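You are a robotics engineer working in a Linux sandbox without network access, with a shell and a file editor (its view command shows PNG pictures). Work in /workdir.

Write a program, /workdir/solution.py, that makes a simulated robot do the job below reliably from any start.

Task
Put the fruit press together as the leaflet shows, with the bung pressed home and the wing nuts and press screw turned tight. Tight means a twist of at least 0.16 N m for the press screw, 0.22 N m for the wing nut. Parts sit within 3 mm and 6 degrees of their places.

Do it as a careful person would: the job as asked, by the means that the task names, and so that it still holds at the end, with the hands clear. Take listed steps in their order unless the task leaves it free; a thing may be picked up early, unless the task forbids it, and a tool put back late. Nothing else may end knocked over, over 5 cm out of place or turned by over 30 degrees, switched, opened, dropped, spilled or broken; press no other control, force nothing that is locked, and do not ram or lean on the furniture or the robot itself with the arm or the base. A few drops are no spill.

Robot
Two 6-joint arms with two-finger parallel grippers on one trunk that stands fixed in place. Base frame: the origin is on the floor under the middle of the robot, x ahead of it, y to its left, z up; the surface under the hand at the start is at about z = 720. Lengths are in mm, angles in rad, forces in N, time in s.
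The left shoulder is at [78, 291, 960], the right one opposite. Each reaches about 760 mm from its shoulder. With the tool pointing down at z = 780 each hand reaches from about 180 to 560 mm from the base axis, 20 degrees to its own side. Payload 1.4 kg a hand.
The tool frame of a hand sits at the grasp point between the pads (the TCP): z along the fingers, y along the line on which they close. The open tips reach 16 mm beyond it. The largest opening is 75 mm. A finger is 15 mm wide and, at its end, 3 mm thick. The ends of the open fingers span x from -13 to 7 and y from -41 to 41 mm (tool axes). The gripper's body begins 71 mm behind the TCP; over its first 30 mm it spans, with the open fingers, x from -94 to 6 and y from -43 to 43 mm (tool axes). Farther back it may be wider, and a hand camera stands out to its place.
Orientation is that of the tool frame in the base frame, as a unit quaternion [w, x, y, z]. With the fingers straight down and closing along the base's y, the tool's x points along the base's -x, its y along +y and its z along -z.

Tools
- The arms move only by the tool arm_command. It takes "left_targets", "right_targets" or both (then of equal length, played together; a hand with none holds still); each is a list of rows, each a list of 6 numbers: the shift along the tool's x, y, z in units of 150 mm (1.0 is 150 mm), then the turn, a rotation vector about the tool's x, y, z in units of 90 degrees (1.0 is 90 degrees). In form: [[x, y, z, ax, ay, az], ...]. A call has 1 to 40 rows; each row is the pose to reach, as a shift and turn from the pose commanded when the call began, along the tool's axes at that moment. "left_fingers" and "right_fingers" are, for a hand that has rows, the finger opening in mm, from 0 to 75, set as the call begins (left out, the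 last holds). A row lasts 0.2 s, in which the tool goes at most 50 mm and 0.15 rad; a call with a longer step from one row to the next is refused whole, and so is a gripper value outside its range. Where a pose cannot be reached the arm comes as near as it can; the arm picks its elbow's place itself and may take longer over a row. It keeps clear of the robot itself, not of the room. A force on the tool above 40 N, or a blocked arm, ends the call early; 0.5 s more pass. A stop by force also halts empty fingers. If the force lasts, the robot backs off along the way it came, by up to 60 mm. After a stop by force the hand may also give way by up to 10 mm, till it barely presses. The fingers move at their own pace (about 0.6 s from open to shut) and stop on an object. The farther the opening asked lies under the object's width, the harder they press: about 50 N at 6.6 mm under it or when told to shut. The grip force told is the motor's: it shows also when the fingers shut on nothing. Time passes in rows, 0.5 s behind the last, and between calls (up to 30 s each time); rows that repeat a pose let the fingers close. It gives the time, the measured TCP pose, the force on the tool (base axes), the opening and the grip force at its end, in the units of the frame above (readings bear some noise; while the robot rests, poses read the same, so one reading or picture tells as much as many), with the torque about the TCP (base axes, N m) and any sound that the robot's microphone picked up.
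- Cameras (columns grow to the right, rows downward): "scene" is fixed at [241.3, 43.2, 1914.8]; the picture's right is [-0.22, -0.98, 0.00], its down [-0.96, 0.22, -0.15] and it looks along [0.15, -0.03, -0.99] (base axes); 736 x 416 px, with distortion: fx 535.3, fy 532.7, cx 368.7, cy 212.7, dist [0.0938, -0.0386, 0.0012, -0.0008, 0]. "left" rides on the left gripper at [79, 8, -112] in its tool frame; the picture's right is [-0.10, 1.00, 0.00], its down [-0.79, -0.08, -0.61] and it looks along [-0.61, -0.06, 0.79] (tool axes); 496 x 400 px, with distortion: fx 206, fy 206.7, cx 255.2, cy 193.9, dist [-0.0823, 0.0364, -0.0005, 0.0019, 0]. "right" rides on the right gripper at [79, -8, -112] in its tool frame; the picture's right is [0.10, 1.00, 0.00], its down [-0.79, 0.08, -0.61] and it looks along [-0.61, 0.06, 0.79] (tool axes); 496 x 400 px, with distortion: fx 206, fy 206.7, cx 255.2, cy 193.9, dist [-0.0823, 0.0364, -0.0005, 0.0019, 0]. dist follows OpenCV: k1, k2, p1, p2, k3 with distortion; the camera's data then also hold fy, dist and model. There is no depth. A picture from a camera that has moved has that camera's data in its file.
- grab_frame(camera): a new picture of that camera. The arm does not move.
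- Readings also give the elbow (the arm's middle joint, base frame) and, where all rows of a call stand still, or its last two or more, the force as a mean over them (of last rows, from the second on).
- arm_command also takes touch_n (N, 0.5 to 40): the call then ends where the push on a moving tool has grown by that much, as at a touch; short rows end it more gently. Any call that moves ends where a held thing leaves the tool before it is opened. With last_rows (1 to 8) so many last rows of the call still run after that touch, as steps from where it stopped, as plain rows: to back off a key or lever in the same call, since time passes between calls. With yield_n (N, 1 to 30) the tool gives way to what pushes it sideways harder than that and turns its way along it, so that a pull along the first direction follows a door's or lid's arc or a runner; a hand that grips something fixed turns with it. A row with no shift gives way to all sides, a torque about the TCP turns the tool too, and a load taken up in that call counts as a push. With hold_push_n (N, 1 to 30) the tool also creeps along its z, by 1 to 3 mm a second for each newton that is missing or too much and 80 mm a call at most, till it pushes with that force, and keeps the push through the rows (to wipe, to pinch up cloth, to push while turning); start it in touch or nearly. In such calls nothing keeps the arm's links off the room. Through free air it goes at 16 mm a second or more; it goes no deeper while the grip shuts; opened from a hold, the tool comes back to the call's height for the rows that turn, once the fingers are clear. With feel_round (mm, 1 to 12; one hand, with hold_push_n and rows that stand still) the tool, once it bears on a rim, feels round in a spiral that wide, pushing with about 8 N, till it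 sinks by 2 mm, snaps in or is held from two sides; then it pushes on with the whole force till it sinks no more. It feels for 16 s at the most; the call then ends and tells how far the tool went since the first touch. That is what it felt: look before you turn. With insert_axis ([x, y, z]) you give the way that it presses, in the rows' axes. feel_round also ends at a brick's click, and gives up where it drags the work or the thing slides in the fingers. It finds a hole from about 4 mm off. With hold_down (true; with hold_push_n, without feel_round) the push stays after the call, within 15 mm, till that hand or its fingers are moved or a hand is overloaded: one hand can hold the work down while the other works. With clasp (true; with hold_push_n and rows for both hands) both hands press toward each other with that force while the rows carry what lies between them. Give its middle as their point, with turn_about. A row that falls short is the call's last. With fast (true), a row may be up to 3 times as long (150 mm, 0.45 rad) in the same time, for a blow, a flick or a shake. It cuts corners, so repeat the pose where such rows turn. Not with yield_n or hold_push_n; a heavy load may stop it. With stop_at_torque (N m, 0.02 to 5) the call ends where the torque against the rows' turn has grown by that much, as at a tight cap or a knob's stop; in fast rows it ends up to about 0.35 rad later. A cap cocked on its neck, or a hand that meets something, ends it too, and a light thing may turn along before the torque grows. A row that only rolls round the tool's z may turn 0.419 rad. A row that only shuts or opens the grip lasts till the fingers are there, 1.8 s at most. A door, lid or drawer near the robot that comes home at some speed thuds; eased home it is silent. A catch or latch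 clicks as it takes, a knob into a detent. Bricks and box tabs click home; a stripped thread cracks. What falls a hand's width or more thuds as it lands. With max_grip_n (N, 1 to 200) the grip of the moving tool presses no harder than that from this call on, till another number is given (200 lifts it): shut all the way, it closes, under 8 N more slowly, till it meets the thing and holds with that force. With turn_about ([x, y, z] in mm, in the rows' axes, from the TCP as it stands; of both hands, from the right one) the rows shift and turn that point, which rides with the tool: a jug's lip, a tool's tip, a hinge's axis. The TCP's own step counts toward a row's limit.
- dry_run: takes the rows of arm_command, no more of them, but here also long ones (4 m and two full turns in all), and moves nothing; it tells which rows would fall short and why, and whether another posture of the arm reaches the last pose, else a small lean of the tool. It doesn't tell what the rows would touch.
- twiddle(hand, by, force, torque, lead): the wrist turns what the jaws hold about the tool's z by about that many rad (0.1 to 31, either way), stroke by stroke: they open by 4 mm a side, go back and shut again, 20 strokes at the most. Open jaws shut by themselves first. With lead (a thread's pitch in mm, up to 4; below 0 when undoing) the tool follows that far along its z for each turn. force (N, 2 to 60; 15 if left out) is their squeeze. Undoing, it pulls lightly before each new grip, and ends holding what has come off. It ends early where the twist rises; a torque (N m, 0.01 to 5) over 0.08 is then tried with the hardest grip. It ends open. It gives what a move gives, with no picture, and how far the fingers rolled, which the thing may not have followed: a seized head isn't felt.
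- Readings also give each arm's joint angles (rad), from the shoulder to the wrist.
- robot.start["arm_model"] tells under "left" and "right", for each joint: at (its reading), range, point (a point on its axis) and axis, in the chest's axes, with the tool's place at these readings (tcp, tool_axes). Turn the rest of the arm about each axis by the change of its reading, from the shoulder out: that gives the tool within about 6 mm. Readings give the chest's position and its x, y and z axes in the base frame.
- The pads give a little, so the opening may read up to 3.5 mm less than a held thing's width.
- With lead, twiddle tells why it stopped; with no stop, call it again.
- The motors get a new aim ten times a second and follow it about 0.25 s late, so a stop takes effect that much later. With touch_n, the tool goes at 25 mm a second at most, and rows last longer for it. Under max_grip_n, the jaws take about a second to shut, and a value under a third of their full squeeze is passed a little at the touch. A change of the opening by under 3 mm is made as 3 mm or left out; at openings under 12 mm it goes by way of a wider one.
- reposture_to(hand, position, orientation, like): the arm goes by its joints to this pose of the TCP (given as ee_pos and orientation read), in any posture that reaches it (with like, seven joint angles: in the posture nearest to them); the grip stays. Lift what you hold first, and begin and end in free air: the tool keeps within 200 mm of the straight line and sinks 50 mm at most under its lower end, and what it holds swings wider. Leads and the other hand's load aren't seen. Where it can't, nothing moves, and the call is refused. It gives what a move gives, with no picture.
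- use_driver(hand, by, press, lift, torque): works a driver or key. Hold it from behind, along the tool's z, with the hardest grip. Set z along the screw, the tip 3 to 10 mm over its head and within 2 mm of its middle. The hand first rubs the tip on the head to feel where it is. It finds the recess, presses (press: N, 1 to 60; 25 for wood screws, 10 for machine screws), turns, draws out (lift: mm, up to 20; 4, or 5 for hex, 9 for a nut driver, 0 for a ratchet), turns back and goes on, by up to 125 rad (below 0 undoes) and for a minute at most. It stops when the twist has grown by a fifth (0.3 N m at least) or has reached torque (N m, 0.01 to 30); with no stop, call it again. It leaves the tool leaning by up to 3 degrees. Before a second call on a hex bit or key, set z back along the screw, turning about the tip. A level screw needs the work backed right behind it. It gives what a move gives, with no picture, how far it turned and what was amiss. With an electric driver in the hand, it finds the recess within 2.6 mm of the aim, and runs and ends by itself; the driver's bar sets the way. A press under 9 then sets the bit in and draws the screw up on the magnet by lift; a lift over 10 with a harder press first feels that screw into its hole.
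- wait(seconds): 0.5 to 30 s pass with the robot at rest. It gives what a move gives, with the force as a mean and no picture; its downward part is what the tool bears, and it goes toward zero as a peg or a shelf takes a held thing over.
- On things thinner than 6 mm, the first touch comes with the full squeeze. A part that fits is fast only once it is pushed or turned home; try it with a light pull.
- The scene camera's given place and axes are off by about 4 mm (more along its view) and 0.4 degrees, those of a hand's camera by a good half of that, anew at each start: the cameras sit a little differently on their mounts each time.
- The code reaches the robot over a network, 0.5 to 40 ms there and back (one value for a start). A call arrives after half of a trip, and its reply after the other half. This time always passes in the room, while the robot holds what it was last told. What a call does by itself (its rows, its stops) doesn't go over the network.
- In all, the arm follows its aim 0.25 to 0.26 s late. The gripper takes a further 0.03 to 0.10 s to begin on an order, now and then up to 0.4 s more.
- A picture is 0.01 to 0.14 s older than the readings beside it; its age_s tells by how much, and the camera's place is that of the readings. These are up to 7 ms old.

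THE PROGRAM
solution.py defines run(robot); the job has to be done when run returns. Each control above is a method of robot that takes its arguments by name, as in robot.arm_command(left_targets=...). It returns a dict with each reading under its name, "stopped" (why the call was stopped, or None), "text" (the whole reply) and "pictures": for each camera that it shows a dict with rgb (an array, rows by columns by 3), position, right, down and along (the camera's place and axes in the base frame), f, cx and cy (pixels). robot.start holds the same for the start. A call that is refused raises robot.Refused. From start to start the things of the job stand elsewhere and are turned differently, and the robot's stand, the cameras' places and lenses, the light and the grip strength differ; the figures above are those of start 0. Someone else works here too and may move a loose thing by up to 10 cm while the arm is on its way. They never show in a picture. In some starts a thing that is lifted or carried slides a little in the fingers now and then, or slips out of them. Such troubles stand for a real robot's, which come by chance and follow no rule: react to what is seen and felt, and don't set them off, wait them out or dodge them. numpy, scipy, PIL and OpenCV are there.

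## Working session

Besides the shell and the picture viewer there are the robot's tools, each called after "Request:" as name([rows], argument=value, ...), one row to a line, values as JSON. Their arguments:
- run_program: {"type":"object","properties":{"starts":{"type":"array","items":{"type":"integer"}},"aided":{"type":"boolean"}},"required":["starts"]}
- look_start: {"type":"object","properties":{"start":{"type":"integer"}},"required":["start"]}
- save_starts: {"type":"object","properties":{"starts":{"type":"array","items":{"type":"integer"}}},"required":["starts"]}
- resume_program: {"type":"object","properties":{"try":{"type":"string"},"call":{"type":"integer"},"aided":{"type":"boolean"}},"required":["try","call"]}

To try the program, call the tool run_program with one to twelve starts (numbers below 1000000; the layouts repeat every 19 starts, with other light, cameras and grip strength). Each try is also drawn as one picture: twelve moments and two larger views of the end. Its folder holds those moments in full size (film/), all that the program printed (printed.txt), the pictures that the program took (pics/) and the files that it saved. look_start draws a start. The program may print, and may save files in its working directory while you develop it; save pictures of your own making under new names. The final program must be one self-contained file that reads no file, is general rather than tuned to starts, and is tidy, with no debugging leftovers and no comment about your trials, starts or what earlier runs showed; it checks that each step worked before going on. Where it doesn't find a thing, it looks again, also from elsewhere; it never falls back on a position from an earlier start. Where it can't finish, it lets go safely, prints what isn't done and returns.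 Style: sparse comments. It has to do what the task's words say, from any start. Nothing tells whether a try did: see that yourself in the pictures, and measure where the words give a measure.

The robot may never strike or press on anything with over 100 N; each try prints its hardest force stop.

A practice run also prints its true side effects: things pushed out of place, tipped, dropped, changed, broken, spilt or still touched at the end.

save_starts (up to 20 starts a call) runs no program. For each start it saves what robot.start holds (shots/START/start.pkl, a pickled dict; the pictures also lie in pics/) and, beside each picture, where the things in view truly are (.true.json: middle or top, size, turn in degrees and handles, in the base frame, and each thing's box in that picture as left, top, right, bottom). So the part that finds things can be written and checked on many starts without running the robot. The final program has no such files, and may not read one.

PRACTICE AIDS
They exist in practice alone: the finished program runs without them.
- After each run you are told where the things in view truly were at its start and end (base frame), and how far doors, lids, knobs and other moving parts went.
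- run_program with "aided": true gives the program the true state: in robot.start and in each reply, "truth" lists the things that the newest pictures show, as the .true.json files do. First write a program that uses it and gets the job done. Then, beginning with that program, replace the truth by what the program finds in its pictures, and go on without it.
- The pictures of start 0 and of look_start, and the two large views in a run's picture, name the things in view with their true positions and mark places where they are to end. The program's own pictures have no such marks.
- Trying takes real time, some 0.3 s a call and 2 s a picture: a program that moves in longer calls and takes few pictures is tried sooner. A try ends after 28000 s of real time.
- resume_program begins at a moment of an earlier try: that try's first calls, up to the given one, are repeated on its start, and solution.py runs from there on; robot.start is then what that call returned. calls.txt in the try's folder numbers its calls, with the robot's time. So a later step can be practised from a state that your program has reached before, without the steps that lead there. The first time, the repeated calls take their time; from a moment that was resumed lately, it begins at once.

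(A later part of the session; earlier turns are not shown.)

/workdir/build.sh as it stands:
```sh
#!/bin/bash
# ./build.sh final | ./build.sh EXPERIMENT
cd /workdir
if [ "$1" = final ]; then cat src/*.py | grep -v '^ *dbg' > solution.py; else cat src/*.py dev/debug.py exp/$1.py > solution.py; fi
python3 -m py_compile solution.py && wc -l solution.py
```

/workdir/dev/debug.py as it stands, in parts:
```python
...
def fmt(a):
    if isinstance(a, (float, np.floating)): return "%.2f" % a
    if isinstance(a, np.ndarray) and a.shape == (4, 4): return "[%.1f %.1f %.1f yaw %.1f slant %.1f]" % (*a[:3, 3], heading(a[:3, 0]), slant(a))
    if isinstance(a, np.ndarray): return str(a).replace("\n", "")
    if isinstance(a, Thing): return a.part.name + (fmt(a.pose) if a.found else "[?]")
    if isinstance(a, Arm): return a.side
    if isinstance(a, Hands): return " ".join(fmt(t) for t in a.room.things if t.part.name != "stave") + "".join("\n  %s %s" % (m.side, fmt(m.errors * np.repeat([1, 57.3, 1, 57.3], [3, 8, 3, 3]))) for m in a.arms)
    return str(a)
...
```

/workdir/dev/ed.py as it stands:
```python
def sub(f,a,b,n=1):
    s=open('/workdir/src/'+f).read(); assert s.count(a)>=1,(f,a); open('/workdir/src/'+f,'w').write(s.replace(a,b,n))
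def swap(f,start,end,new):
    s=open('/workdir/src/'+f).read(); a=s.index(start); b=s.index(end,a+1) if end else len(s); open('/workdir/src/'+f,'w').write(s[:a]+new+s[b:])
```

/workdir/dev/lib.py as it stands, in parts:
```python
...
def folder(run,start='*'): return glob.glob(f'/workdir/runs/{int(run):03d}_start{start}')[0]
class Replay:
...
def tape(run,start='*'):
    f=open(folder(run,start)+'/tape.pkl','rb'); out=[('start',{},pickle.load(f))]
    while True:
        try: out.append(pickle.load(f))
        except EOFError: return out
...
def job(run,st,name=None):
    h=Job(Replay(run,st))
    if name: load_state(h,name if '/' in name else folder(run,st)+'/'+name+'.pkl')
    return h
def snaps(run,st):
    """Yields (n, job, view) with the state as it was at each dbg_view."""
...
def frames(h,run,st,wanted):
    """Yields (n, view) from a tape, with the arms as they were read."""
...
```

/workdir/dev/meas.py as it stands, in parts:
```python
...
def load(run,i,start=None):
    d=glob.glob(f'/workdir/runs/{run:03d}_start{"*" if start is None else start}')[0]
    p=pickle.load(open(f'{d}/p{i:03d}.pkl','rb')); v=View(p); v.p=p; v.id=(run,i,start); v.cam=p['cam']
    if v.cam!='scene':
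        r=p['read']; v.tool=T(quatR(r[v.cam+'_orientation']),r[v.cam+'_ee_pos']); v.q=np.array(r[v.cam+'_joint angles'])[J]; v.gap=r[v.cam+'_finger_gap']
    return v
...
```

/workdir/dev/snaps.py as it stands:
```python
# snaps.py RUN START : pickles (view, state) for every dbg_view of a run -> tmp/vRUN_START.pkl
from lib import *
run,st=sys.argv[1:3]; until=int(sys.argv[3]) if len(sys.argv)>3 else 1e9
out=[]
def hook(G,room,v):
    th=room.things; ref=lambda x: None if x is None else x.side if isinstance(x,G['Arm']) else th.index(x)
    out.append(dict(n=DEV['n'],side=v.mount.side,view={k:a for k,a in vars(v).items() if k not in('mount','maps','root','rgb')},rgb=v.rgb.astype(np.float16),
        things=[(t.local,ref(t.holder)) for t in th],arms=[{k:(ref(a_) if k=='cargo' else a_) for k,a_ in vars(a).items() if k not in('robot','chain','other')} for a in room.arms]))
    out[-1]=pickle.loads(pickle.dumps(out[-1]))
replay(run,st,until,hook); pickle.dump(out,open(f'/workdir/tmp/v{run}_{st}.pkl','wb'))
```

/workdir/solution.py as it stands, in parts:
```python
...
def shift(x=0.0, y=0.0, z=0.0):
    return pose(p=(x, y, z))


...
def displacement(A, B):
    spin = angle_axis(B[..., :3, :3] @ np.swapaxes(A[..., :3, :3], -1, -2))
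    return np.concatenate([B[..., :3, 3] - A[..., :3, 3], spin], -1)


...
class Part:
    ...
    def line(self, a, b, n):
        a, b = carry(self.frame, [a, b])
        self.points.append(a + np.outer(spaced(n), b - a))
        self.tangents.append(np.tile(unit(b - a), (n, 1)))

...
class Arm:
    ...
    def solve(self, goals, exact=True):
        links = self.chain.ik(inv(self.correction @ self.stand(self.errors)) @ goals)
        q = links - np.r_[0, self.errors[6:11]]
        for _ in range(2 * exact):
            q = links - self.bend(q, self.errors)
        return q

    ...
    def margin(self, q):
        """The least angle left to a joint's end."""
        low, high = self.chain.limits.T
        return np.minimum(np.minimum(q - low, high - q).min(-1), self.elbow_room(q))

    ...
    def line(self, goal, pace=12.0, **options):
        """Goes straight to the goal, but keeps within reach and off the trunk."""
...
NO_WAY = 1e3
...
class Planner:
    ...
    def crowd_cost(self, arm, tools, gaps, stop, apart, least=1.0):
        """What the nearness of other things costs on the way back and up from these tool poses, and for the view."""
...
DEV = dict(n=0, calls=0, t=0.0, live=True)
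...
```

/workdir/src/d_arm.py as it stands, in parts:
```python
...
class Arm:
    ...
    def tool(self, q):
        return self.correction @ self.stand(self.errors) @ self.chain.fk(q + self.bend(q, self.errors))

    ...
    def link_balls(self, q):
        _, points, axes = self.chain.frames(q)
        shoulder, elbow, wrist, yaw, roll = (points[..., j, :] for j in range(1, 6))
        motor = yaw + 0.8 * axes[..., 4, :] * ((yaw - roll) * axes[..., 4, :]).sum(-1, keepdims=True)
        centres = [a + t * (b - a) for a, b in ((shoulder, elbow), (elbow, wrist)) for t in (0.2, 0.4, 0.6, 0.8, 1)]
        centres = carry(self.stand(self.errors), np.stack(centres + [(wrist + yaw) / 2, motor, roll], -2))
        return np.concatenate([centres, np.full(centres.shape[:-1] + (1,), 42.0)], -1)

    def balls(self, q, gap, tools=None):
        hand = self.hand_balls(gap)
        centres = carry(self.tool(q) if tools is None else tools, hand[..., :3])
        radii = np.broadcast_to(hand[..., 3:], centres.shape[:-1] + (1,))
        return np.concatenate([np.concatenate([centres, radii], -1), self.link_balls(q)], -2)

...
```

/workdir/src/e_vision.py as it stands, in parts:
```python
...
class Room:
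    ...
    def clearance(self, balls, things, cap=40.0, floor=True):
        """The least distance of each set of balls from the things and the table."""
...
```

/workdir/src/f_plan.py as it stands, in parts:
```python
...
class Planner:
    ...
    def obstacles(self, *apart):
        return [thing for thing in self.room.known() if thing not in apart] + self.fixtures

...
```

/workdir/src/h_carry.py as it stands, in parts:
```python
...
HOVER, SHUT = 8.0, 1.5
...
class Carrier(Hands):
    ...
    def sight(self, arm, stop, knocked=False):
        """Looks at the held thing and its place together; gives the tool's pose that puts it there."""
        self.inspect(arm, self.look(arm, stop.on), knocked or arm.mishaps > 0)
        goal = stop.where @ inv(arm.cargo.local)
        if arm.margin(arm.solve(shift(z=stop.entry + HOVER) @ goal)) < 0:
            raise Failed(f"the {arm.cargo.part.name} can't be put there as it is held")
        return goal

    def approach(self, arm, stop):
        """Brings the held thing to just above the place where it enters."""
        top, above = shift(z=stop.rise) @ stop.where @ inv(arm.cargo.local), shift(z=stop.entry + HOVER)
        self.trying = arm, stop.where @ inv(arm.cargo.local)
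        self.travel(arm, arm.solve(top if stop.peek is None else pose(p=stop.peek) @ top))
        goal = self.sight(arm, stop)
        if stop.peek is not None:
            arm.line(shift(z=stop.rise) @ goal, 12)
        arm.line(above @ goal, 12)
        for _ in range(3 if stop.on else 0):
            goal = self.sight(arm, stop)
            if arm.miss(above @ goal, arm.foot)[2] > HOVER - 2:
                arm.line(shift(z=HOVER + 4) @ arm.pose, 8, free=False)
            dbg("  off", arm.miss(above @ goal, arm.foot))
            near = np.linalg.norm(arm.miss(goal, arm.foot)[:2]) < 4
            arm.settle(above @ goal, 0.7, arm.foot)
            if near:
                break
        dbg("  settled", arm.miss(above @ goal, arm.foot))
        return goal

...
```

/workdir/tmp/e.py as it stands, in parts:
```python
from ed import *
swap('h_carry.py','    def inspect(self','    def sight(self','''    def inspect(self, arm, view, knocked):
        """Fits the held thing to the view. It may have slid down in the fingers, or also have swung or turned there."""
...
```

```bash
cd /workdir && awk -F/ '$1>=700 && $1<=790' runs/066_start50/log.txt | grep -v 'weigh\|alike\| try \|guess\|camera' | cut -c1-250 | head -60; grep -l 'blocked' runs/0[4-6]*/log.txt; cat runs/066_start50/printed.txt | cut -c1-200 | tail -3; ls runs/066_start50/film
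```

```text
700/160 1178   spot wing nut[336.2 -227.9 733.6 yaw -2.3 slant 125.0] 0.57 81 0.33
702/161 1181   spot wing nut[335.7 -228.4 733.8 yaw -2.0 slant 125.0] 0.55 90 0.42
706/161 1187   at grasp [ 1.37  0.39 -0.1 ]
707/161 1188   on table [1.67 0.47 0.28] 0.02
709/161 1190   gap 38.70 40 [0.79 0.66 0.13]
712/162 1196   in hand [ 0.53  0.51 -0.04 -0.34  0.06  0.25] 0.68 0.71 67
713/162 1199   settled [ 0.02 -0.59  0.32]
719/162 1208 plan wing nut 4.88 carries 1 right tilts (hd 30 tilt 30) (hd -0 tilt 30) width 11 to [360.0 -199.9 724.9 yaw 0.0 slant 36.0]
721/163 1213   spot wing nut[333.8 -190.2 728.4 yaw 30.3 slant 90.0] 0.36 79 0.55
723/164 1216   spot wing nut[334.7 -190.0 728.4 yaw 30.6 slant 90.0] 0.36 74 0.39
726/164 1221   at grasp [-0.04 -0.06  0.25]
727/164 1222   gap 12.50 11 [-0.04  0.04  0.17]
730/165 1228   in hand [-0.04  0.17 -0.3   0.07 -0.09  0.23] 0.23 0.25 42
731/165 1231   settled [-0.9  -1.72  0.49]
735/165 1236   back out 27
739/166 1242 FIND? wing nut[360.7 -208.0 728.4 yaw 20.2 slant 89.4] 0.36
741/167 1247 FIND wing nut[360.7 -205.0 728.4 yaw 21.8 slant 89.5]
741/167 1247 plan wing nut 4.88 carries 1 right tilts (hd 22 tilt 30) (hd -0 tilt 30) width 11 to [360.0 -199.9 724.9 yaw 0.0 slant 36.0]
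743/168 1252   spot wing nut[360.4 -205.6 728.4 yaw 23.0 slant 90.1] 0.39 83 0.65
745/169 1255   spot wing nut[360.5 -205.7 728.4 yaw 24.5 slant 90.1] 0.31 76 0.46
749/169 1261   at grasp [1.01 0.11 0.54]
750/169 1262   gap 10.90 11 [ 0.52 -0.2   0.34]
753/170 1268   in hand [  2.15   0.09   4.16  -0.11 -26.57  -0.2 ] 0.62 0.62 34
754/170 1272 STOPPED stopped in row 15 (right hand): the arm was blocked (forearm on something outside); the commanded pose is now the measured one []
757/170 1275 FAILED the arm was stopped 
758/170 1277 plan wing nut 5.17 carries 2 right tilts (hd 0 tilt 6) (hd -30 tilt 3) width 12.20 to [345.2 -170.8 728.4 yaw -30.0 slant 90.0]
760/171 1282   in hand [ 0.1   0.71 -0.12 -0.16  0.07 -0.48] 0.67 0.38 45
761/171 1285   settled [0.25 0.11 2.41]
767/171 1294 plan wing nut 3.17 carries 1 right tilts (hd 60 tilt 50) (hd 135 tilt -20) width 40 to [320.0 -199.9 722.9 yaw 45.0 slant 20.0]
769/172 1298   spot wing nut[346.4 -169.8 728.4 yaw -30.6 slant 90.0] 0.31 66 0.47
771/173 1301   spot wing nut[348.0 -168.6 728.2 yaw -32.8 slant 90.0] 0.40 85 0.10
775/173 1307   at grasp [0.74 0.37 0.96]
776/173 1308   on table [1.11 0.5  1.94] 1.69
778/173 1310   gap 37.40 40 [-2.95 -2.01  1.21]
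781/174 1317   in hand [ 0.11  0.53 -0.15 -0.19  0.06 -0.09] 0.37 0.36 64
782/174 1320   settled [0.76 0.14 1.46]
784/174 1324 STOPPED stopped in row 5 (right hand): the held thing left the tool; the commanded pose is now the measured one []
788/174 1327 FAILED the arm was stopped 
789/174 1330 plan wing nut 2.80 carries 1 right tilts (hd 135 tilt -20) (hd -32 tilt 51) width 16.70 to [388.9 -205.5 728.4 yaw -122.2 slant 90.0]
runs/045_start12/log.txt
runs/046_start18/log.txt
runs/051_start2/log.txt
runs/066_start50/log.txt
The press is put together.
00_0s.png
01_74s.png
02_143s.png
03_227s.png
04_350s.png
05_551s.png
06_845s.png
07_1045s.png
08_1290s.png
09_1583s.png
10_2052s.png
11_2395s.png
```

```bash
cd /workdir/dev && cat > t95.py <<'E'
from lib import *
h=job(66,50,'s16')
f=open(folder(66,50)+'/tape.pkl','rb'); pickle.load(f); n=0
while n<758:
    name,k,r=pickle.load(f); n+=1
    if n>=748 and name!='grab_frame':
        print(n,name,len(k.get('right_targets',[])),r['time'],r['right_ee_pos'],'elbow',r['right_elbow'],r['right_joint angles'],r['right_contact_force'],r['stopped'])
        if r['stopped']: print(r['text'])
E
python3 t95.py
```

```text
748 arm_command 3 1260.1 [360.5, -210.9, 740.7] elbow [185.0, -267.8, 1201.0] [0.251, 0.424, 0.0, 2.522, -0.311, 1.457, -0.171] [-0.6, 0.8, 0.5] None
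749 arm_command 3 1261.2 [361.5, -211.6, 741.1] elbow [185.0, -267.8, 1201.0] [0.25, 0.424, 0.0, 2.522, -0.314, 1.461, -0.171] [-0.1, -0.2, 0.2] None
750 arm_command 2 1262.2 [362.0, -211.3, 741.3] elbow [183.9, -267.9, 1200.9] [0.251, 0.424, 0.0, 2.522, -0.316, 1.461, -0.171] [0.1, -0.1, 0.9] None
751 arm_command 11 1264.9 [361.5, -212.3, 867.5] elbow [76.0, -296.0, 1223.8] [0.248, -0.016, 0.0, 2.346, 0.304, 1.457, -0.176] [0.5, 1.0, -1.7] None
752 arm_command 14 1268.3 [357.1, -190.2, 864.3] elbow [179.0, -185.9, 1180.9] [0.764, 0.579, 0.0, 1.847, 0.96, 2.569, 0.599] [-0.9, -1.5, 0.1] None
754 arm_command 15 1272.4 [340.0, -185.6, 829.3] elbow [252.8, -144.0, 1091.8] [0.681, 1.047, 0.0, 1.3, 1.581, 2.306, 0.838] [1.0, 2.0, -0.3] stopped in row 15 (right hand): the arm was blocked (forearm on something outside); the commanded pose is now the measured one
time: 1272.4
left_ee_pos: [227.5, 519.5, 1008.8]
left_orientation: [0.043, -0.087, 0.995, 0.001]
left_contact_force: [-0.3, 0.3, -0.2]
left_ft_torque: [0.01, 0.0, -0.06]
left_finger_gap: 38.7
left_gripper_force: 0.1
left_joint angles: [-0.853, 0.091, 0.0, 1.606, 1.382, 1.513, -0.677]
left_elbow: [89.0, 332.9, 1222.8]
right_ee_pos: [340.0, -185.6, 829.3]
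right_orientation: [-0.031, -0.069, 0.87, -0.487]
right_contact_force: [1.0, 2.0, -0.3]
right_ft_torque: [-0.06, 0.08, 0.0]
right_finger_gap: 10.2
right_gripper_force: 60.4
right_joint angles: [0.681, 1.047, 0.0, 1.3, 1.581, 2.306, 0.838]
right_elbow: [252.8, -144.0, 1091.8]
right joints allow a turn about the tool's z of: [0.0, 0.0]
the right forearm leant on something, up to 40 N
chest position: [-0.1, 0.1, 960.0]
chest axes: [[1.0, 0.0, 0.0001], [0.0, 1.0, 0.0], [-0.0001, 0.0, 1.0]]
hardest press of base, trunk or arm so far: 40 N
stops so far: 1
stopped in row 15 (right hand): the arm was blocked (forearm on something outside); the commanded pose is now the measured one
755 wait 0 1273.5 [339.8, -185.3, 829.2] elbow [253.0, -143.9, 1092.9] [0.682, 1.044, 0.0, 1.304, 1.578, 2.306, 0.838] [2.5, 1.6, -0.1] None
756 wait 0 1274.5 [339.8, -185.4, 829.2] elbow [253.0, -143.9, 1092.9] [0.682, 1.044, 0.0, 1.304, 1.578, 2.306, 0.838] [1.8, 1.8, -0.4] None
757 reposture_to 0 1275.2 [339.8, -185.4, 829.1] elbow [253.0, -143.9, 1092.9] [0.682, 1.044, 0.0, 1.304, 1.576, 2.306, 0.838] [1.5, 1.8, -0.2] None
758 arm_command 6 1277.0 [361.0, -171.2, 847.5] elbow [244.9, -152.1, 1111.0] [0.674, 0.962, 0.0, 1.265, 1.534, 2.304, 0.838] [-0.7, 0.1, -1.0] None
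```

```bash
cd /workdir/dev && grep -h blocked ../runs/045_start12/log.txt ../runs/046_start18/log.txt ../runs/051_start2/log.txt | cut -c1-170; cat ../src/b_kinematics.py; cat > t96.py <<'E'
from lib import *
for n,h,v in snaps(66,50):
    if n>=170: break
print(fmt(h.base),fmt(h.beam),fmt(h.ram),fmt(h.rack),fmt(h.block),[fmt(x) for x in h.nuts])
arm=h.right
q=np.array([0.681, 1.047, 1.3, 1.581, 2.306, 0.838])
_,pts,ax=arm.chain.frames(q); print(pts.round(0)); print(ax.round(2))
B=arm.link_balls(q)
for b in B: print(b.round(0),[(t.part.name,round(float(c))) for t in h.planner.obstacles() for c in [h.room.clearance(b[None],[t],60,floor=False)] if c<60])
B=arm.balls(q,10)[:-13]
print([(t.part.name,round(float(c))) for t in h.planner.obstacles(arm.cargo) for c in [h.room.clearance(B,[t],60,floor=False)] if c<60])
print(fmt(arm.tool(q)))
E
python3 t96.py
```

```text
116/27 220 STOPPED stopped in row 11 (right hand): the arm was blocked (forearm on something outside); the commanded pose is now the measured one ['row 10 (row 10: joint 
34/14 92 STOPPED stopped in row 16 (right hand): the arm was blocked; the commanded pose is now the measured one []
1074/249 1767 STOPPED stopped in row 1 (left hand): the arm was blocked (forearm on something outside); the commanded pose is now the measured one []


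# ---------------------------------------------------------------- kinematics

JOINTS = [0, 1, 3, 4, 5, 6]
SWING_ACROSS = 1.22
UPRIGHT = np.array([0, 0, 0, 0, np.pi / 2, 0])


class Chain:
    """The arm's joints as the controller knows them."""

    def __init__(self, start, side):
        model = start["arm_model"][side]
        chest = np.round(start["chest position"], -1)
        self.zero = np.array(model["at"])[JOINTS]
        self.limits = np.array(model["range"])[JOINTS]
        self.limits[0, 1] = min(self.limits[0, 1], SWING_ACROSS)
        self.points = np.array(model["point"])[JOINTS] + chest
        self.axes = unit(np.array(model["axis"])[JOINTS])
        R = Rotation.from_matrix(np.array(model["tool_axes"]).T).as_matrix()
        self.tool = pose(R, np.array(model["tcp"]) + chest)
        self.cross = skew(self.axes)
        self.cross2 = self.cross @ self.cross
        tool, points, axes = self.frames(UPRIGHT)
        self.shoulder = np.r_[points[0, :2], points[1, 2]]
        self.hand = np.sign(axes[0, 2])
        self.lead = points[1, 0] - points[0, 0]
        self.links = np.linalg.norm(np.diff(points[1:4], axis=0), axis=1)
        self.crook = np.arctan2(*(points[3] - points[2])[::2])
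        self.neck = points[4, 2] - points[3, 2]
        self.wrist = np.array([points[3, 0] - tool[0, 3], 0, points[4, 2] - tool[2, 3], 1])

    def frames(self, q):
        """Tool pose, joint points and joint axes, for any stack of joint readings."""
        d = (np.asarray(q) - self.zero)[..., None, None]
        steps = np.eye(3) + np.sin(d) * self.cross + (1 - np.cos(d)) * self.cross2
        R, p = np.broadcast_to(np.eye(3), steps.shape[:-3] + (3, 3)), 0.0
        points, axes = [], []
        for j in range(6):
            points.append(R @ self.points[j] + p)
            axes.append(R @ self.axes[j])
            R = R @ steps[..., j, :, :]
            p = points[-1] - R @ self.points[j]
        return pose(R, p) @ self.tool, np.stack(points, -2), np.stack(axes, -2)

    def fk(self, q):
        return self.frames(q)[0]

    def jacobian(self, q, point=None):
        M, points, axes = self.frames(q)
        point = M[..., :3, 3] if point is None else point
        lever = np.cross(axes, point[..., None, :] - points)
        return np.swapaxes(np.concatenate([lever, axes], -1), -1, -2)

    def ik(self, goals):
        """Joint angles for a stack of tool poses; out of reach, the elbow is bent the wrong way."""
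        wx, wy, wz = np.moveaxis((goals @ self.wrist)[..., :3] - self.shoulder, -1, 0)
        swing = np.arctan2(wy, wx)
        c, s = np.cos(swing)[..., None], np.sin(swing)[..., None]
        out = c * goals[..., 0, :3] + s * goals[..., 1, :3]
        side = c * goals[..., 1, :3] - s * goals[..., 0, :3]
        pitch = np.arctan2(-out[..., 2], -goals[..., 2, 2]) + np.pi
        r = np.hypot(wx, wy) - self.lead - self.neck * np.sin(pitch)
        h = wz - self.neck * np.cos(pitch)
        a, b = self.links
        fold = (r * r + h * h - a * a - b * b) / (2 * a * b)
        bend = np.arccos(np.clip(fold, -1, 1))
        lift = np.arctan2(r, h) - np.arctan2(b * np.sin(bend), a + b * np.cos(bend))
        elbow = bend - self.crook - np.maximum(fold - 1, 0)
        yaw = np.pi / 2 - self.hand * np.arcsin(np.clip(side[..., 2], -1, 1))
        roll = self.hand * np.arctan2(side[..., 0], side[..., 1])
        return np.stack([self.hand * swing, lift, elbow, pitch - lift - elbow, yaw, roll], -1)

    def loads(self, q):
        """The weight of the hand and the links as a torque on each joint, N m."""
        M, points, axes = self.frames(q)
        shoulder, elbow, wrist = (points[..., j, :] for j in (1, 2, 3))
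        masses = ((0.35, (M @ (-44, 0, -165, 1))[..., :3], 6), (0.6, (M @ (-40, 0, -95, 1))[..., :3], 6),
                  (0.4, wrist, 3), (0.9, (elbow + wrist) / 2, 3), (1.3, (shoulder + elbow) / 2, 2))
        return sum(-9.81e-3 * kg * np.cross(axes, centre[..., None, :] - points)[..., 2] * (np.arange(6) < joints)
                   for kg, centre, joints in masses)
base[493.7 10.1 720.4 yaw -0.1 slant 0.0] cross beam[387.3 15.1 720.3 yaw 97.2 slant 0.0] press ram[493.2 9.5 765.5 yaw -0.1 slant 0.0] rack[537.6 -245.8 720.8 yaw 0.2 slant 0.0] block[387.8 -320.5 719.4 yaw -0.1 slant 0.0] ['wing nut[400.2 301.3 720.0 yaw 167.7 slant 0.0]', 'wing nut[366.8 -199.4 851.7 yaw 21.9 slant 36.1]']
[[  60. -300.  919.]
 [  75. -287.  960.]
 [ 253. -144. 1092.]
 [ 422.   -7.  963.]
 [ 403.  -22.  883.]
 [ 381.  -70.  892.]]
[[ 0.    0.    1.  ]
 [-0.63  0.78  0.  ]
 [-0.63  0.78 -0.  ]
 [-0.63  0.78  0.  ]
 [-0.55 -0.44  0.71]
 [ 0.01 -0.85 -0.52]]
[ 106. -257.  988.   42.] [('trunk', 11)]
[ 141. -228. 1015.   42.] [('trunk', 38)]
[ 176. -199. 1042.   42.] []
[ 211. -170. 1069.   42.] []
[ 246. -142. 1095.   42.] []
[ 280. -114. 1070.   42.] []
[ 314.  -87. 1045.   42.] []
[ 348.  -60. 1019.   42.] []
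[382. -32. 994.  42.] []
[416.  -5. 968.  42.] []
[407. -13. 928.  42.] [('stave', 51), ('stave', 51), ('stave', 47)]
[416.  -6. 866.  42.] [('basket cage', 7), ('press ram', 23), ('bung', 53), ('stave', 25), ('stave', -5), ('stave', 45), ('stave', 50), ('stave', 20), ('stave', -1), ('stave', -13)]
[377. -68. 897.  42.] [('stave', 54), ('stave', 55)]
[('base', 59), ('basket cage', 55), ('stave', 58), ('stave', 60)]
[339.2 -183.8 827.5 yaw -174.8 slant 121.4]
```

View /workdir/runs/066_start50/film/08_1290s.png

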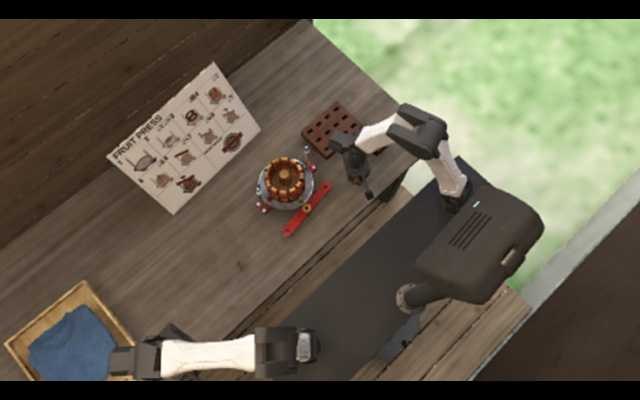

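```bash
cd /workdir && PYTHONPATH=dev python3 - <<'E'
from ed import *
sub('h_carry.py','''        if arm.margin(arm.solve(shift(z=stop.entry + HOVER) @ goal)) < 0:
''','''        cramped = self.planner.crowd_cost(arm, goal[None], np.array([arm.gap]), stop, [arm.cargo], -4.0)[0]
        if cramped >= NO_WAY or arm.margin(arm.solve(shift(z=stop.entry + HOVER) @ goal)) < 0:
''')
sub('h_carry.py','''        if stop.peek is not None:
            arm.line(shift(z=stop.rise) @ goal, 12)
''','''        if stop.peek is not None or np.linalg.norm(displacement(top, goal)[3:]) > 0.15:
            arm.line(shift(z=stop.rise) @ goal, 12)
''')
E
cd dev && cat > t97.py <<'E'
# room at the corrected goal at every sight of a replayed run
from lib import *
import lib
run,st=int(sys.argv[1]),int(sys.argv[2])
G={}; exec(compile(open(folder(run,st)+'/solution.py').read(),'sol','exec'),G)
R=Replay(run,st); G['DEV']=DEV; DEV['log']=io.StringIO(); G['Tap']=lambda r:r; G['save_state']=lambda h,*a:None; G['dbg_view']=lambda *a,**k:None
old=G['Carrier'].sight
def sight(self,arm,stop,knocked=False):
    goal=old(self,arm,stop,knocked)
    least=next((l for l in (3,1,-1,-2,-3,-4,-6,-10) if self.planner.crowd_cost(arm,goal[None],np.array([arm.gap]),stop,[arm.cargo],l)[0]<1e3),-99)
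    print(DEV['calls'],arm.cargo.part.name,least,flush=True)
    return goal
G['Carrier'].sight=sight
try: G['run'](R)
except (End,Exception) as e: print('end',e)
E
(timeout 560 python3 t97.py 66 50 > ../tmp/o1.txt 2>&1 &); timeout 560 python3 t97.py 66 48 > ../tmp/o2.txt 2>&1; sleep 5; for f in o1 o2; do wc -l ../tmp/$f.txt; grep -v ' 3$' ../tmp/$f.txt | tr '\n' ';'; echo; done
```

```text
46 ../tmp/o1.txt
62 bung 1;491 stave 1;493 stave 1;592 wing nut 1;653 wing nut -1;
53 ../tmp/o2.txt
The press is put together.;
```

```bash
cd /workdir && ./build.sh e1 && cat > dev/ev.sh <<'E'
#!/bin/bash
# ev.sh RUN : events of each start
for d in /workdir/runs/$1_start*; do echo "== $(basename $d)"; grep 'FAILED\|STOPPED\|MAKE\|RAKE\|CRASH' $d/log.txt | grep -v 'the arm was stopped' | sed 's/stopped in row [0-9]* //; s/; the commanded.*//' | cut -c1-110 | head -30
echo -n "screw "; grep 'gauge press screw' $d/log.txt | sed 's/.*\[[-0-9.]* [-0-9.]* \([0-9.]*\) yaw \([-0-9.]*\).*/\1(\2)/' | head -8| tr '\n' ' '; echo -n " nuts "; grep -B4 'SAVE \(19\|20\)' $d/log.txt | grep twist | awk '{printf "%s ", $5}'; echo; done
E
chmod +x dev/ev.sh
```

```text
2789 solution.py
```

Request:
run_program(starts=[51,52,53,54,55,56])

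```text
start 51: the program ran to its end; ended at 2022 s after 1211 calls; force stops 0; side effects: none; picture: runs/067_start51/film.png
truly, at the start (base frame, mm): strainer disc middle [314.0, 374.0, 730.0], turned 41.0 degrees; basket cage middle [517.0, 433.0, 756.0], turned 154.0 degrees; stave middle [496.0, -82.0, 773.0], turned 0.0 degrees; stave middle [496.0, -124.0, 773.0], turned 0.0 degrees; stave middle [496.0, -166.0, 773.0], turned 0.0 degrees; stave middle [496.0, -208.0, 773.0], turned 0.0 degrees; stave middle [540.0, -82.0, 773.0], turned 0.0 degrees; stave middle [540.0, -124.0, 773.0], turned 0.0 degrees; stave middle [540.0, -166.0, 773.0], turned 0.0 degrees; stave middle [540.0, -208.0, 773.0], turned 0.0 degrees; stave middle [584.0, -82.0, 773.0], turned 0.0 degrees; stave middle [584.0, -124.0, 773.0], turned 0.0 degrees; stave middle [584.0, -166.0, 773.0], turned 0.0 degrees; stave middle [584.0, -208.0, 773.0], turned 0.0 degrees; press ram middle [570.0, 225.0, 764.0], turned 26.0 degrees; cross beam middle [395.0, 77.0, 733.0], turned 94.0 degrees
truly, at the end (base frame, mm): basket cage middle [495.0, 110.0, 782.0], turned 90.0 degrees; stave middle [535.0, 150.0, 795.0], turned 45.0 degrees; stave middle [480.0, 56.0, 795.0], turned -105.0 degrees; stave middle [441.0, 124.0, 795.0], turned -15.0 degrees; stave middle [480.0, 164.0, 795.0], turned -75.0 degrees; stave middle [549.0, 124.0, 795.0], turned 15.0 degrees; stave middle [509.0, 164.0, 795.0], turned 75.0 degrees; stave middle [549.0, 96.0, 795.0], turned -15.0 degrees; stave middle [509.0, 56.0, 795.0], turned -75.0 degrees; stave middle [455.0, 71.0, 795.0], turned 45.0 degrees; stave middle [441.0, 96.0, 795.0], turned 15.0 degrees; stave middle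 [535.0, 70.0, 795.0], turned -45.0 degrees; stave middle [455.0, 149.0, 795.0], turned -44.0 degrees; press ram middle [496.0, 110.0, 810.0], turned 28.0 degrees; cross beam middle [495.0, 111.0, 887.0], turned 89.0 degrees; wing nut middle [495.0, 210.0, 900.0], turned 1.0 degrees
The press is put together.

start 52: the program ran to its end; ended at 2144 s after 1303 calls; force stops 0; side effects: none; picture: runs/067_start52/film.png
truly, at the start (base frame, mm): strainer disc middle [366.0, 333.0, 730.0], turned -3.0 degrees; basket cage middle [528.0, 259.0, 756.0], turned -114.0 degrees; stave middle [496.0, -182.0, 773.0], turned 0.0 degrees; stave middle [496.0, -224.0, 773.0], turned 0.0 degrees; stave middle [496.0, -266.0, 773.0], turned 0.0 degrees; stave middle [496.0, -308.0, 773.0], turned 0.0 degrees; stave middle [540.0, -182.0, 773.0], turned 0.0 degrees; stave middle [540.0, -224.0, 773.0], turned 0.0 degrees; stave middle [540.0, -266.0, 773.0], turned 0.0 degrees; stave middle [540.0, -308.0, 773.0], turned 0.0 degrees; stave middle [584.0, -182.0, 773.0], turned 0.0 degrees; stave middle [584.0, -224.0, 773.0], turned 0.0 degrees; stave middle [584.0, -266.0, 773.0], turned 0.0 degrees; stave middle [584.0, -308.0, 773.0], turned 0.0 degrees; press ram middle [334.0, 142.0, 764.0], turned -78.0 degrees; cross beam middle [375.0, -59.0, 733.0], turned -78.0 degrees
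truly, at the end (base frame, mm): strainer disc middle [494.0, 10.0, 756.0], turned 0.0 degrees; basket cage middle [495.0, 10.0, 782.0], turned -90.0 degrees; stave middle [509.0, 64.0, 795.0], turned -105.0 degrees; stave middle [480.0, -44.0, 795.0], turned -105.0 degrees; stave middle [455.0, 50.0, 795.0], turned -45.0 degrees; stave middle [534.0, -30.0, 795.0], turned -46.0 degrees; stave middle [549.0, -5.0, 795.0], turned -15.0 degrees; stave middle [440.0, 24.0, 795.0], turned -15.0 degrees; stave middle [480.0, 64.0, 795.0], turned -75.0 degrees; stave middle [509.0, -44.0, 795.0], turned -75.0 degrees; stave middle [534.0, 49.0, 795.0], turned 45.0 degrees; stave middle [455.0, -30.0, 795.0], turned 45.0 degrees; stave middle [549.0, 24.0, 795.0], turned 15.0 degrees; stave middle [440.0, -5.0, 795.0], turned 15.0 degrees; press ram middle [495.0, 10.0, 810.0], turned -80.0 degrees; cross beam middle [495.0, 9.0, 887.0], turned -90.0 degrees
The press is put together.

start 53: the program ran to its end; ended at 1979 s after 1199 calls; force stops 0; side effects: none; picture: runs/067_start53/film.png
truly, at the start (base frame, mm): strainer disc middle [362.0, 477.0, 730.0], turned -93.0 degrees; basket cage middle [527.0, 370.0, 756.0], turned -107.0 degrees; stave middle [496.0, -82.0, 773.0], turned 0.0 degrees; stave middle [496.0, -124.0, 773.0], turned 0.0 degrees; stave middle [496.0, -166.0, 773.0], turned 0.0 degrees; stave middle [496.0, -208.0, 773.0], turned 0.0 degrees; stave middle [540.0, -82.0, 773.0], turned 0.0 degrees; stave middle [540.0, -124.0, 773.0], turned 0.0 degrees; stave middle [540.0, -166.0, 773.0], turned 0.0 degrees; stave middle [540.0, -208.0, 773.0], turned 0.0 degrees; stave middle [584.0, -82.0, 773.0], turned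 0.0 degrees; stave middle [584.0, -124.0, 773.0], turned 0.0 degrees; stave middle [584.0, -166.0, 773.0], turned 0.0 degrees; stave middle [584.0, -208.0, 773.0], turned 0.0 degrees; press ram middle [339.0, 316.0, 764.0], turned -107.0 degrees; cross beam middle [349.0, 46.0, 733.0], turned -83.0 degrees
truly, at the end (base frame, mm): basket cage middle [495.0, 110.0, 782.0], turned -90.0 degrees; stave middle [534.0, 150.0, 795.0], turned 45.0 degrees; stave middle [481.0, 56.0, 795.0], turned -105.0 degrees; stave middle [549.0, 95.0, 795.0], turned -15.0 degrees; stave middle [441.0, 124.0, 795.0], turned -15.0 degrees; stave middle [549.0, 125.0, 795.0], turned 15.0 degrees; stave middle [509.0, 164.0, 795.0], turned 75.0 degrees; stave middle [480.0, 164.0, 795.0], turned -75.0 degrees; stave middle [510.0, 56.0, 795.0], turned -75.0 degrees; stave middle [455.0, 70.0, 795.0], turned 45.0 degrees; stave middle [441.0, 95.0, 795.0], turned 15.0 degrees; stave middle [535.0, 71.0, 795.0], turned -45.0 degrees; stave middle [456.0, 149.0, 795.0], turned -44.0 degrees; press ram middle [494.0, 110.0, 810.0], turned -107.0 degrees; cross beam middle [495.0, 110.0, 887.0], turned 90.0 degrees; wing nut middle [495.0, 10.0, 900.0], turned 147.0 degrees
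The press is put together.

start 54: the program ran to its end; ended at 1997 s after 1209 calls; force stops 0; side effects: none; picture: runs/067_start54/film.png
truly, at the start (base frame, mm): strainer disc middle [304.0, 403.0, 730.0], turned 155.0 degrees; basket cage middle [501.0, 292.0, 756.0], turned -28.0 degrees; stave middle [496.0, -182.0, 773.0], turned 0.0 degrees; stave middle [496.0, -224.0, 773.0], turned 0.0 degrees; stave middle [496.0, -266.0, 773.0], turned 0.0 degrees; stave middle [496.0, -308.0, 773.0], turned 0.0 degrees; stave middle [540.0, -182.0, 773.0], turned 0.0 degrees; stave middle [540.0, -224.0, 773.0], turned 0.0 degrees; stave middle [540.0, -266.0, 773.0], turned 0.0 degrees; stave middle [540.0, -308.0, 773.0], turned 0.0 degrees; stave middle [584.0, -182.0, 773.0], turned 0.0 degrees; stave middle [584.0, -224.0, 773.0], turned 0.0 degrees; stave middle [584.0, -266.0, 773.0], turned 0.0 degrees; stave middle [584.0, -308.0, 773.0], turned 0.0 degrees; press ram middle [315.0, 173.0, 764.0], turned 160.0 degrees; cross beam middle [318.0, -34.0, 733.0], turned 78.0 degrees
truly, at the end (base frame, mm): strainer disc middle [495.0, 11.0, 756.0], turned 153.0 degrees; basket cage middle [495.0, 10.0, 782.0], turned -90.0 degrees; stave middle [481.0, -44.0, 795.0], turned -105.0 degrees; stave middle [509.0, 64.0, 795.0], turned -105.0 degrees; stave middle [441.0, 24.0, 795.0], turned -15.0 degrees; stave middle [480.0, 64.0, 795.0], turned -75.0 degrees; stave middle [549.0, -5.0, 795.0], turned -15.0 degrees; stave middle [509.0, -44.0, 795.0], turned -75.0 degrees; stave middle [534.0, -30.0, 795.0], turned -45.0 degrees; stave middle [455.0, 49.0, 795.0], turned -45.0 degrees; stave middle [535.0, 50.0, 795.0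], turned 45.0 degrees; stave middle [455.0, -30.0, 795.0], turned 45.0 degrees; stave middle [549.0, 24.0, 795.0], turned 15.0 degrees; stave middle [441.0, -5.0, 795.0], turned 15.0 degrees; press ram middle [494.0, 10.0, 810.0], turned 152.0 degrees; cross beam middle [495.0, 9.0, 887.0], turned 90.0 degrees
The press is put together.

start 55: the program ran to its end; ended at 2075 s after 1244 calls; force stops 0; side effects: none; picture: runs/067_start55/film.png
truly, at the start (base frame, mm): strainer disc middle [385.0, 473.0, 730.0], turned -127.0 degrees; basket cage middle [527.0, 245.0, 756.0], turned 131.0 degrees; stave middle [496.0, -132.0, 773.0], turned 0.0 degrees; stave middle [496.0, -174.0, 773.0], turned 0.0 degrees; stave middle [496.0, -216.0, 773.0], turned 0.0 degrees; stave middle [496.0, -258.0, 773.0], turned 0.0 degrees; stave middle [540.0, -132.0, 773.0], turned 0.0 degrees; stave middle [540.0, -174.0, 773.0], turned 0.0 degrees; stave middle [540.0, -216.0, 773.0], turned 0.0 degrees; stave middle [540.0, -258.0, 773.0], turned 0.0 degrees; stave middle [584.0, -132.0, 773.0], turned 0.0 degrees; stave middle [584.0, -174.0, 773.0], turned 0.0 degrees; stave middle [584.0, -216.0, 773.0], turned 0.0 degrees; stave middle [584.0, -258.0, 773.0], turned 0.0 degrees; press ram middle [347.0, 201.0, 764.0], turned -1.0 degrees; cross beam middle [367.0, 12.0, 733.0], turned -85.0 degrees
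truly, at the end (base frame, mm): strainer disc middle [495.0, 61.0, 756.0], turned -122.0 degrees; basket cage middle [495.0, 60.0, 782.0], turned 90.0 degrees; stave middle [480.0, 6.0, 795.0], turned -105.0 degrees; stave middle [509.0, 114.0, 795.0], turned -105.0 degrees; stave middle [441.0, 74.0, 795.0], turned -15.0 degrees; stave middle [509.0, 6.0, 795.0], turned -75.0 degrees; stave middle [549.0, 45.0, 795.0], turned -15.0 degrees; stave middle [480.0, 114.0, 795.0], turned -75.0 degrees; stave middle [534.0, 20.0, 795.0], turned -45.0 degrees; stave middle [455.0, 100.0, 795.0], turned -45.0 degrees; stave middle [535.0, 99.0, 795.0], turned 45.0 degrees; stave middle [455.0, 20.0, 795.0], turned 45.0 degrees; stave middle [549.0, 74.0, 795.0], turned 15.0 degrees; stave middle [441.0, 45.0, 795.0], turned 15.0 degrees; press ram middle [495.0, 60.0, 810.0], turned 0.0 degrees; cross beam middle [494.0, 60.0, 887.0], turned -90.0 degrees
The press is put together.

start 56: the program ran to its end; ended at 1741 s after 876 calls; force stops 0; side effects: none; picture: runs/067_start56/film.png
truly, at the start (base frame, mm): strainer disc middle [319.0, 338.0, 730.0], turned -144.0 degrees; basket cage middle [515.0, 285.0, 756.0], turned -147.0 degrees; stave middle [496.0, -232.0, 773.0], turned 0.0 degrees; stave middle [496.0, -274.0, 773.0], turned 0.0 degrees; stave middle [496.0, -316.0, 773.0], turned 0.0 degrees; stave middle [496.0, -358.0, 773.0], turned 0.0 degrees; stave middle [540.0, -232.0, 773.0], turned 0.0 degrees; stave middle [540.0, -274.0, 773.0], turned 0.0 degrees; stave middle [540.0, -316.0, 773.0], turned 0.0 degrees; stave middle [540.0, -358.0, 773.0], turned 0.0 degrees; stave middle [584.0, -232.0, 773.0], turned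 0.0 degrees; stave middle [584.0, -274.0, 773.0], turned 0.0 degrees; stave middle [584.0, -316.0, 773.0], turned 0.0 degrees; stave middle [584.0, -358.0, 773.0], turned 0.0 degrees; press ram middle [341.0, 142.0, 764.0], turned -6.0 degrees; cross beam middle [367.0, -157.0, 733.0], turned 87.0 degrees
truly, at the end (base frame, mm): strainer disc middle [495.0, -39.0, 756.0], turned -149.0 degrees; basket cage middle [495.0, -40.0, 782.0], turned 90.0 degrees; stave middle [509.0, 14.0, 795.0], turned -105.0 degrees; stave middle [440.0, -26.0, 821.0], turned 165.0 degrees; stave middle [481.0, -94.0, 795.0], turned 75.0 degrees; stave middle [441.0, -54.0, 795.0], turned -165.0 degrees; stave middle [480.0, 14.0, 795.0], turned 106.0 degrees; stave middle [510.0, -94.0, 795.0], turned 105.0 degrees; stave middle [534.0, -80.0, 795.0], turned 135.0 degrees; stave middle [471.0, -16.0, 763.0], turned 150.0 degrees; stave middle [535.0, 0.0, 795.0], turned 45.0 degrees; stave middle [549.0, -55.0, 795.0], turned -15.0 degrees; stave middle [456.0, -80.0, 795.0], turned 45.0 degrees; stave middle [549.0, -25.0, 795.0], turned 15.0 degrees; press ram middle [341.0, 142.0, 764.0], turned -6.0 degrees; cross beam middle [367.0, -157.0, 733.0], turned 87.0 degrees
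Stopped, as . Not done: staves, press ram, cross beam, wing nuts, press screw.
```

```bash
cd /workdir; dev/ev.sh 067 | tail -40; ls runs/067_start56; tail -60 runs/067_start56/printed.txt
```

```text
screw 863.4(45.4) 856.6(120.7) 853.8(-126.0)  nuts 0.39 0.51 0.32 0.46 0.56 
== 067_start54
47/16 102 FAILED the bung is not where it was 
screw 864.1(-152.2) 856.9(7.5) 853.0(45.6)  nuts 0.07 0.09 0.41 0.53 0.35 0.47 0.58 
== 067_start55
25/11 40 RAKE [588.0 116.7 723.2 yaw -75.0 slant 0.0] [ 24.85 -92.73   0.  ]
696/141 1170 FAILED the wing nut is not in its place 
screw 863.1(45.1) 858.4(125.8) 854.3(-111.4) 854.4(50.4)  nuts 0.42 0.51 0.27 0.35 0.44 0.55 
== 067_start56
78/21 164 FAILED the bung lies otherwise 
287/60 528 FAILED the stave doesn't go in 
376/73 703 FAILED the stave is not seated 
378/74 705 FAILED the stave is not where it was 
490/107 936 FAILED the stave is not seated 
571/134 1131 FAILED the stave is not seated 
584/141 1159 FAILED the stave is not where it was 
608/153 1216 FAILED the stave is not where it was 
719/184 1474 FAILED the stave doesn't go in 
875/222 1736 FAILED  CRASH Traceback (most recent call last):
875/222 1736 FAILED  CRASH Traceback (most recent call last):
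875/222 1736 FAILED  CRASH Traceback (most recent call last):
875/222 1736 FAILED  CRASH Traceback (most recent call last):
875/222 1736 FAILED  CRASH Traceback (most recent call last):
875/222 1736 FAILED  CRASH Traceback (most recent call last):
875/222 1736 FAILED  CRASH Traceback (most recent call last):
875/222 1736 FAILED  CRASH Traceback (most recent call last):
875/222 1736 FAILED  CRASH Traceback (most recent call last):
875/222 1736 FAILED  CRASH Traceback (most recent call last):
875/222 1736 FAILED  CRASH Traceback (most recent call last):
875/222 1736 FAILED  CRASH Traceback (most recent call last):
875/222 1736 FAILED  CRASH Traceback (most recent call last):
875/222 1736 FAILED  CRASH Traceback (most recent call last):
875/222 1736 FAILED  CRASH Traceback (most recent call last):
875/222 1736 FAILED  CRASH Traceback (most recent call last):
875/222 1736 FAILED  CRASH Traceback (most recent call last):
875/222 1736 FAILED  CRASH Traceback (most recent call last):
875/222 1736 FAILED  CRASH Traceback (most recent call last):
875/222 1736 FAILED  CRASH Traceback (most recent call last):
875/222 1736 CRASH Traceback (most recent call last):
screw  nuts 
calls.txt
film
film.png
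log.txt
o013.jpg
o014.jpg
o015.jpg
o017.jpg
o018.jpg
o019.jpg
o020.jpg
o021.jpg
o022.jpg
o023.jpg
o024.jpg
o025.jpg
o026.jpg
o027.jpg
o028.jpg
o029.jpg
o030.jpg
o031.jpg
o032.jpg
o033.jpg
o034.jpg
o035.jpg
o036.jpg
o037.jpg
o038.jpg
o039.jpg
o040.jpg
o041.jpg
o042.jpg
o043.jpg
o044.jpg
o045.jpg
o046.jpg
o047.jpg
o048.jpg
o049.jpg
o050.jpg
o051.jpg
o052.jpg
o053.jpg
o054.jpg
o055.jpg
o056.jpg
o057.jpg
o058.jpg
o059.jpg
o060.jpg
o061.jpg
o062.jpg
o063.jpg
o064.jpg
o065.jpg
o066.jpg
o067.jpg
o068.jpg
o069.jpg
o070.jpg
o071.jpg
o072.jpg
o073.jpg
o074.jpg
o075.jpg
o076.jpg
o077.jpg
o079.jpg
o081.jpg
o082.jpg
o083.jpg
o084.jpg
o086.jpg
o087.jpg
o089.jpg
o090.jpg
o091.jpg
o092.jpg
o094.jpg
o095.jpg
o096.jpg
o097.jpg
o098.jpg
o099.jpg
o100.jpg
o101.jpg
o102.jpg
o103.jpg
o104.jpg
o105.jpg
o106.jpg
o107.jpg
o108.jpg
o109.jpg
o110.jpg
o112.jpg
o113.jpg
o114.jpg
o115.jpg
o116.jpg
o117.jpg
o118.jpg
o120.jpg
o121.jpg
o122.jpg
o123.jpg
o124.jpg
o125.jpg
o127.jpg
o128.jpg
o129.jpg
o130.jpg
o131.jpg
o132.jpg
o133.jpg
o134.jpg
o135.jpg
o136.jpg
o137.jpg
o138.jpg
o140.jpg
o141.jpg
o142.jpg
o144.jpg
o145.jpg
o146.jpg
o147.jpg
o148.jpg
o150.jpg
o152.jpg
o153.jpg
o154.jpg
o156.jpg
o157.jpg
o158.jpg
o159.jpg
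o160.jpg
o162.jpg
o163.jpg
o164.jpg
o166.jpg
o168.jpg
o169.jpg
o170.jpg
o171.jpg
o172.jpg
o173.jpg
o175.jpg
o176.jpg
o177.jpg
o178.jpg
o179.jpg
o180.jpg
o181.jpg
o182.jpg
o183.jpg
o184.jpg
o186.jpg
o187.jpg
o188.jpg
o189.jpg
o190.jpg
o192.jpg
o193.jpg
o194.jpg
o195.jpg
o196.jpg
o197.jpg
o198.jpg
o199.jpg
o200.jpg
o201.jpg
o202.jpg
o203.jpg
o204.jpg
o205.jpg
o206.jpg
o207.jpg
o208.jpg
o209.jpg
o210.jpg
o211.jpg
o212.jpg
o213.jpg
o214.jpg
o215.jpg
o216.jpg
o217.jpg
o218.jpg
o219.jpg
o220.jpg
o221.jpg
o222.jpg
pics
printed.txt
s0.pkl
s1.pkl
s10.pkl
s11.pkl
s12.pkl
s13.pkl
s2.pkl
s3.pkl
s4.pkl
s5.pkl
s6.pkl
s7.pkl
s8.pkl
s9.pkl
solution.py
survey.pkl
tape.pkl
Stopped, as . Not done: staves, press ram, cross beam, wing nuts, press screw.
```

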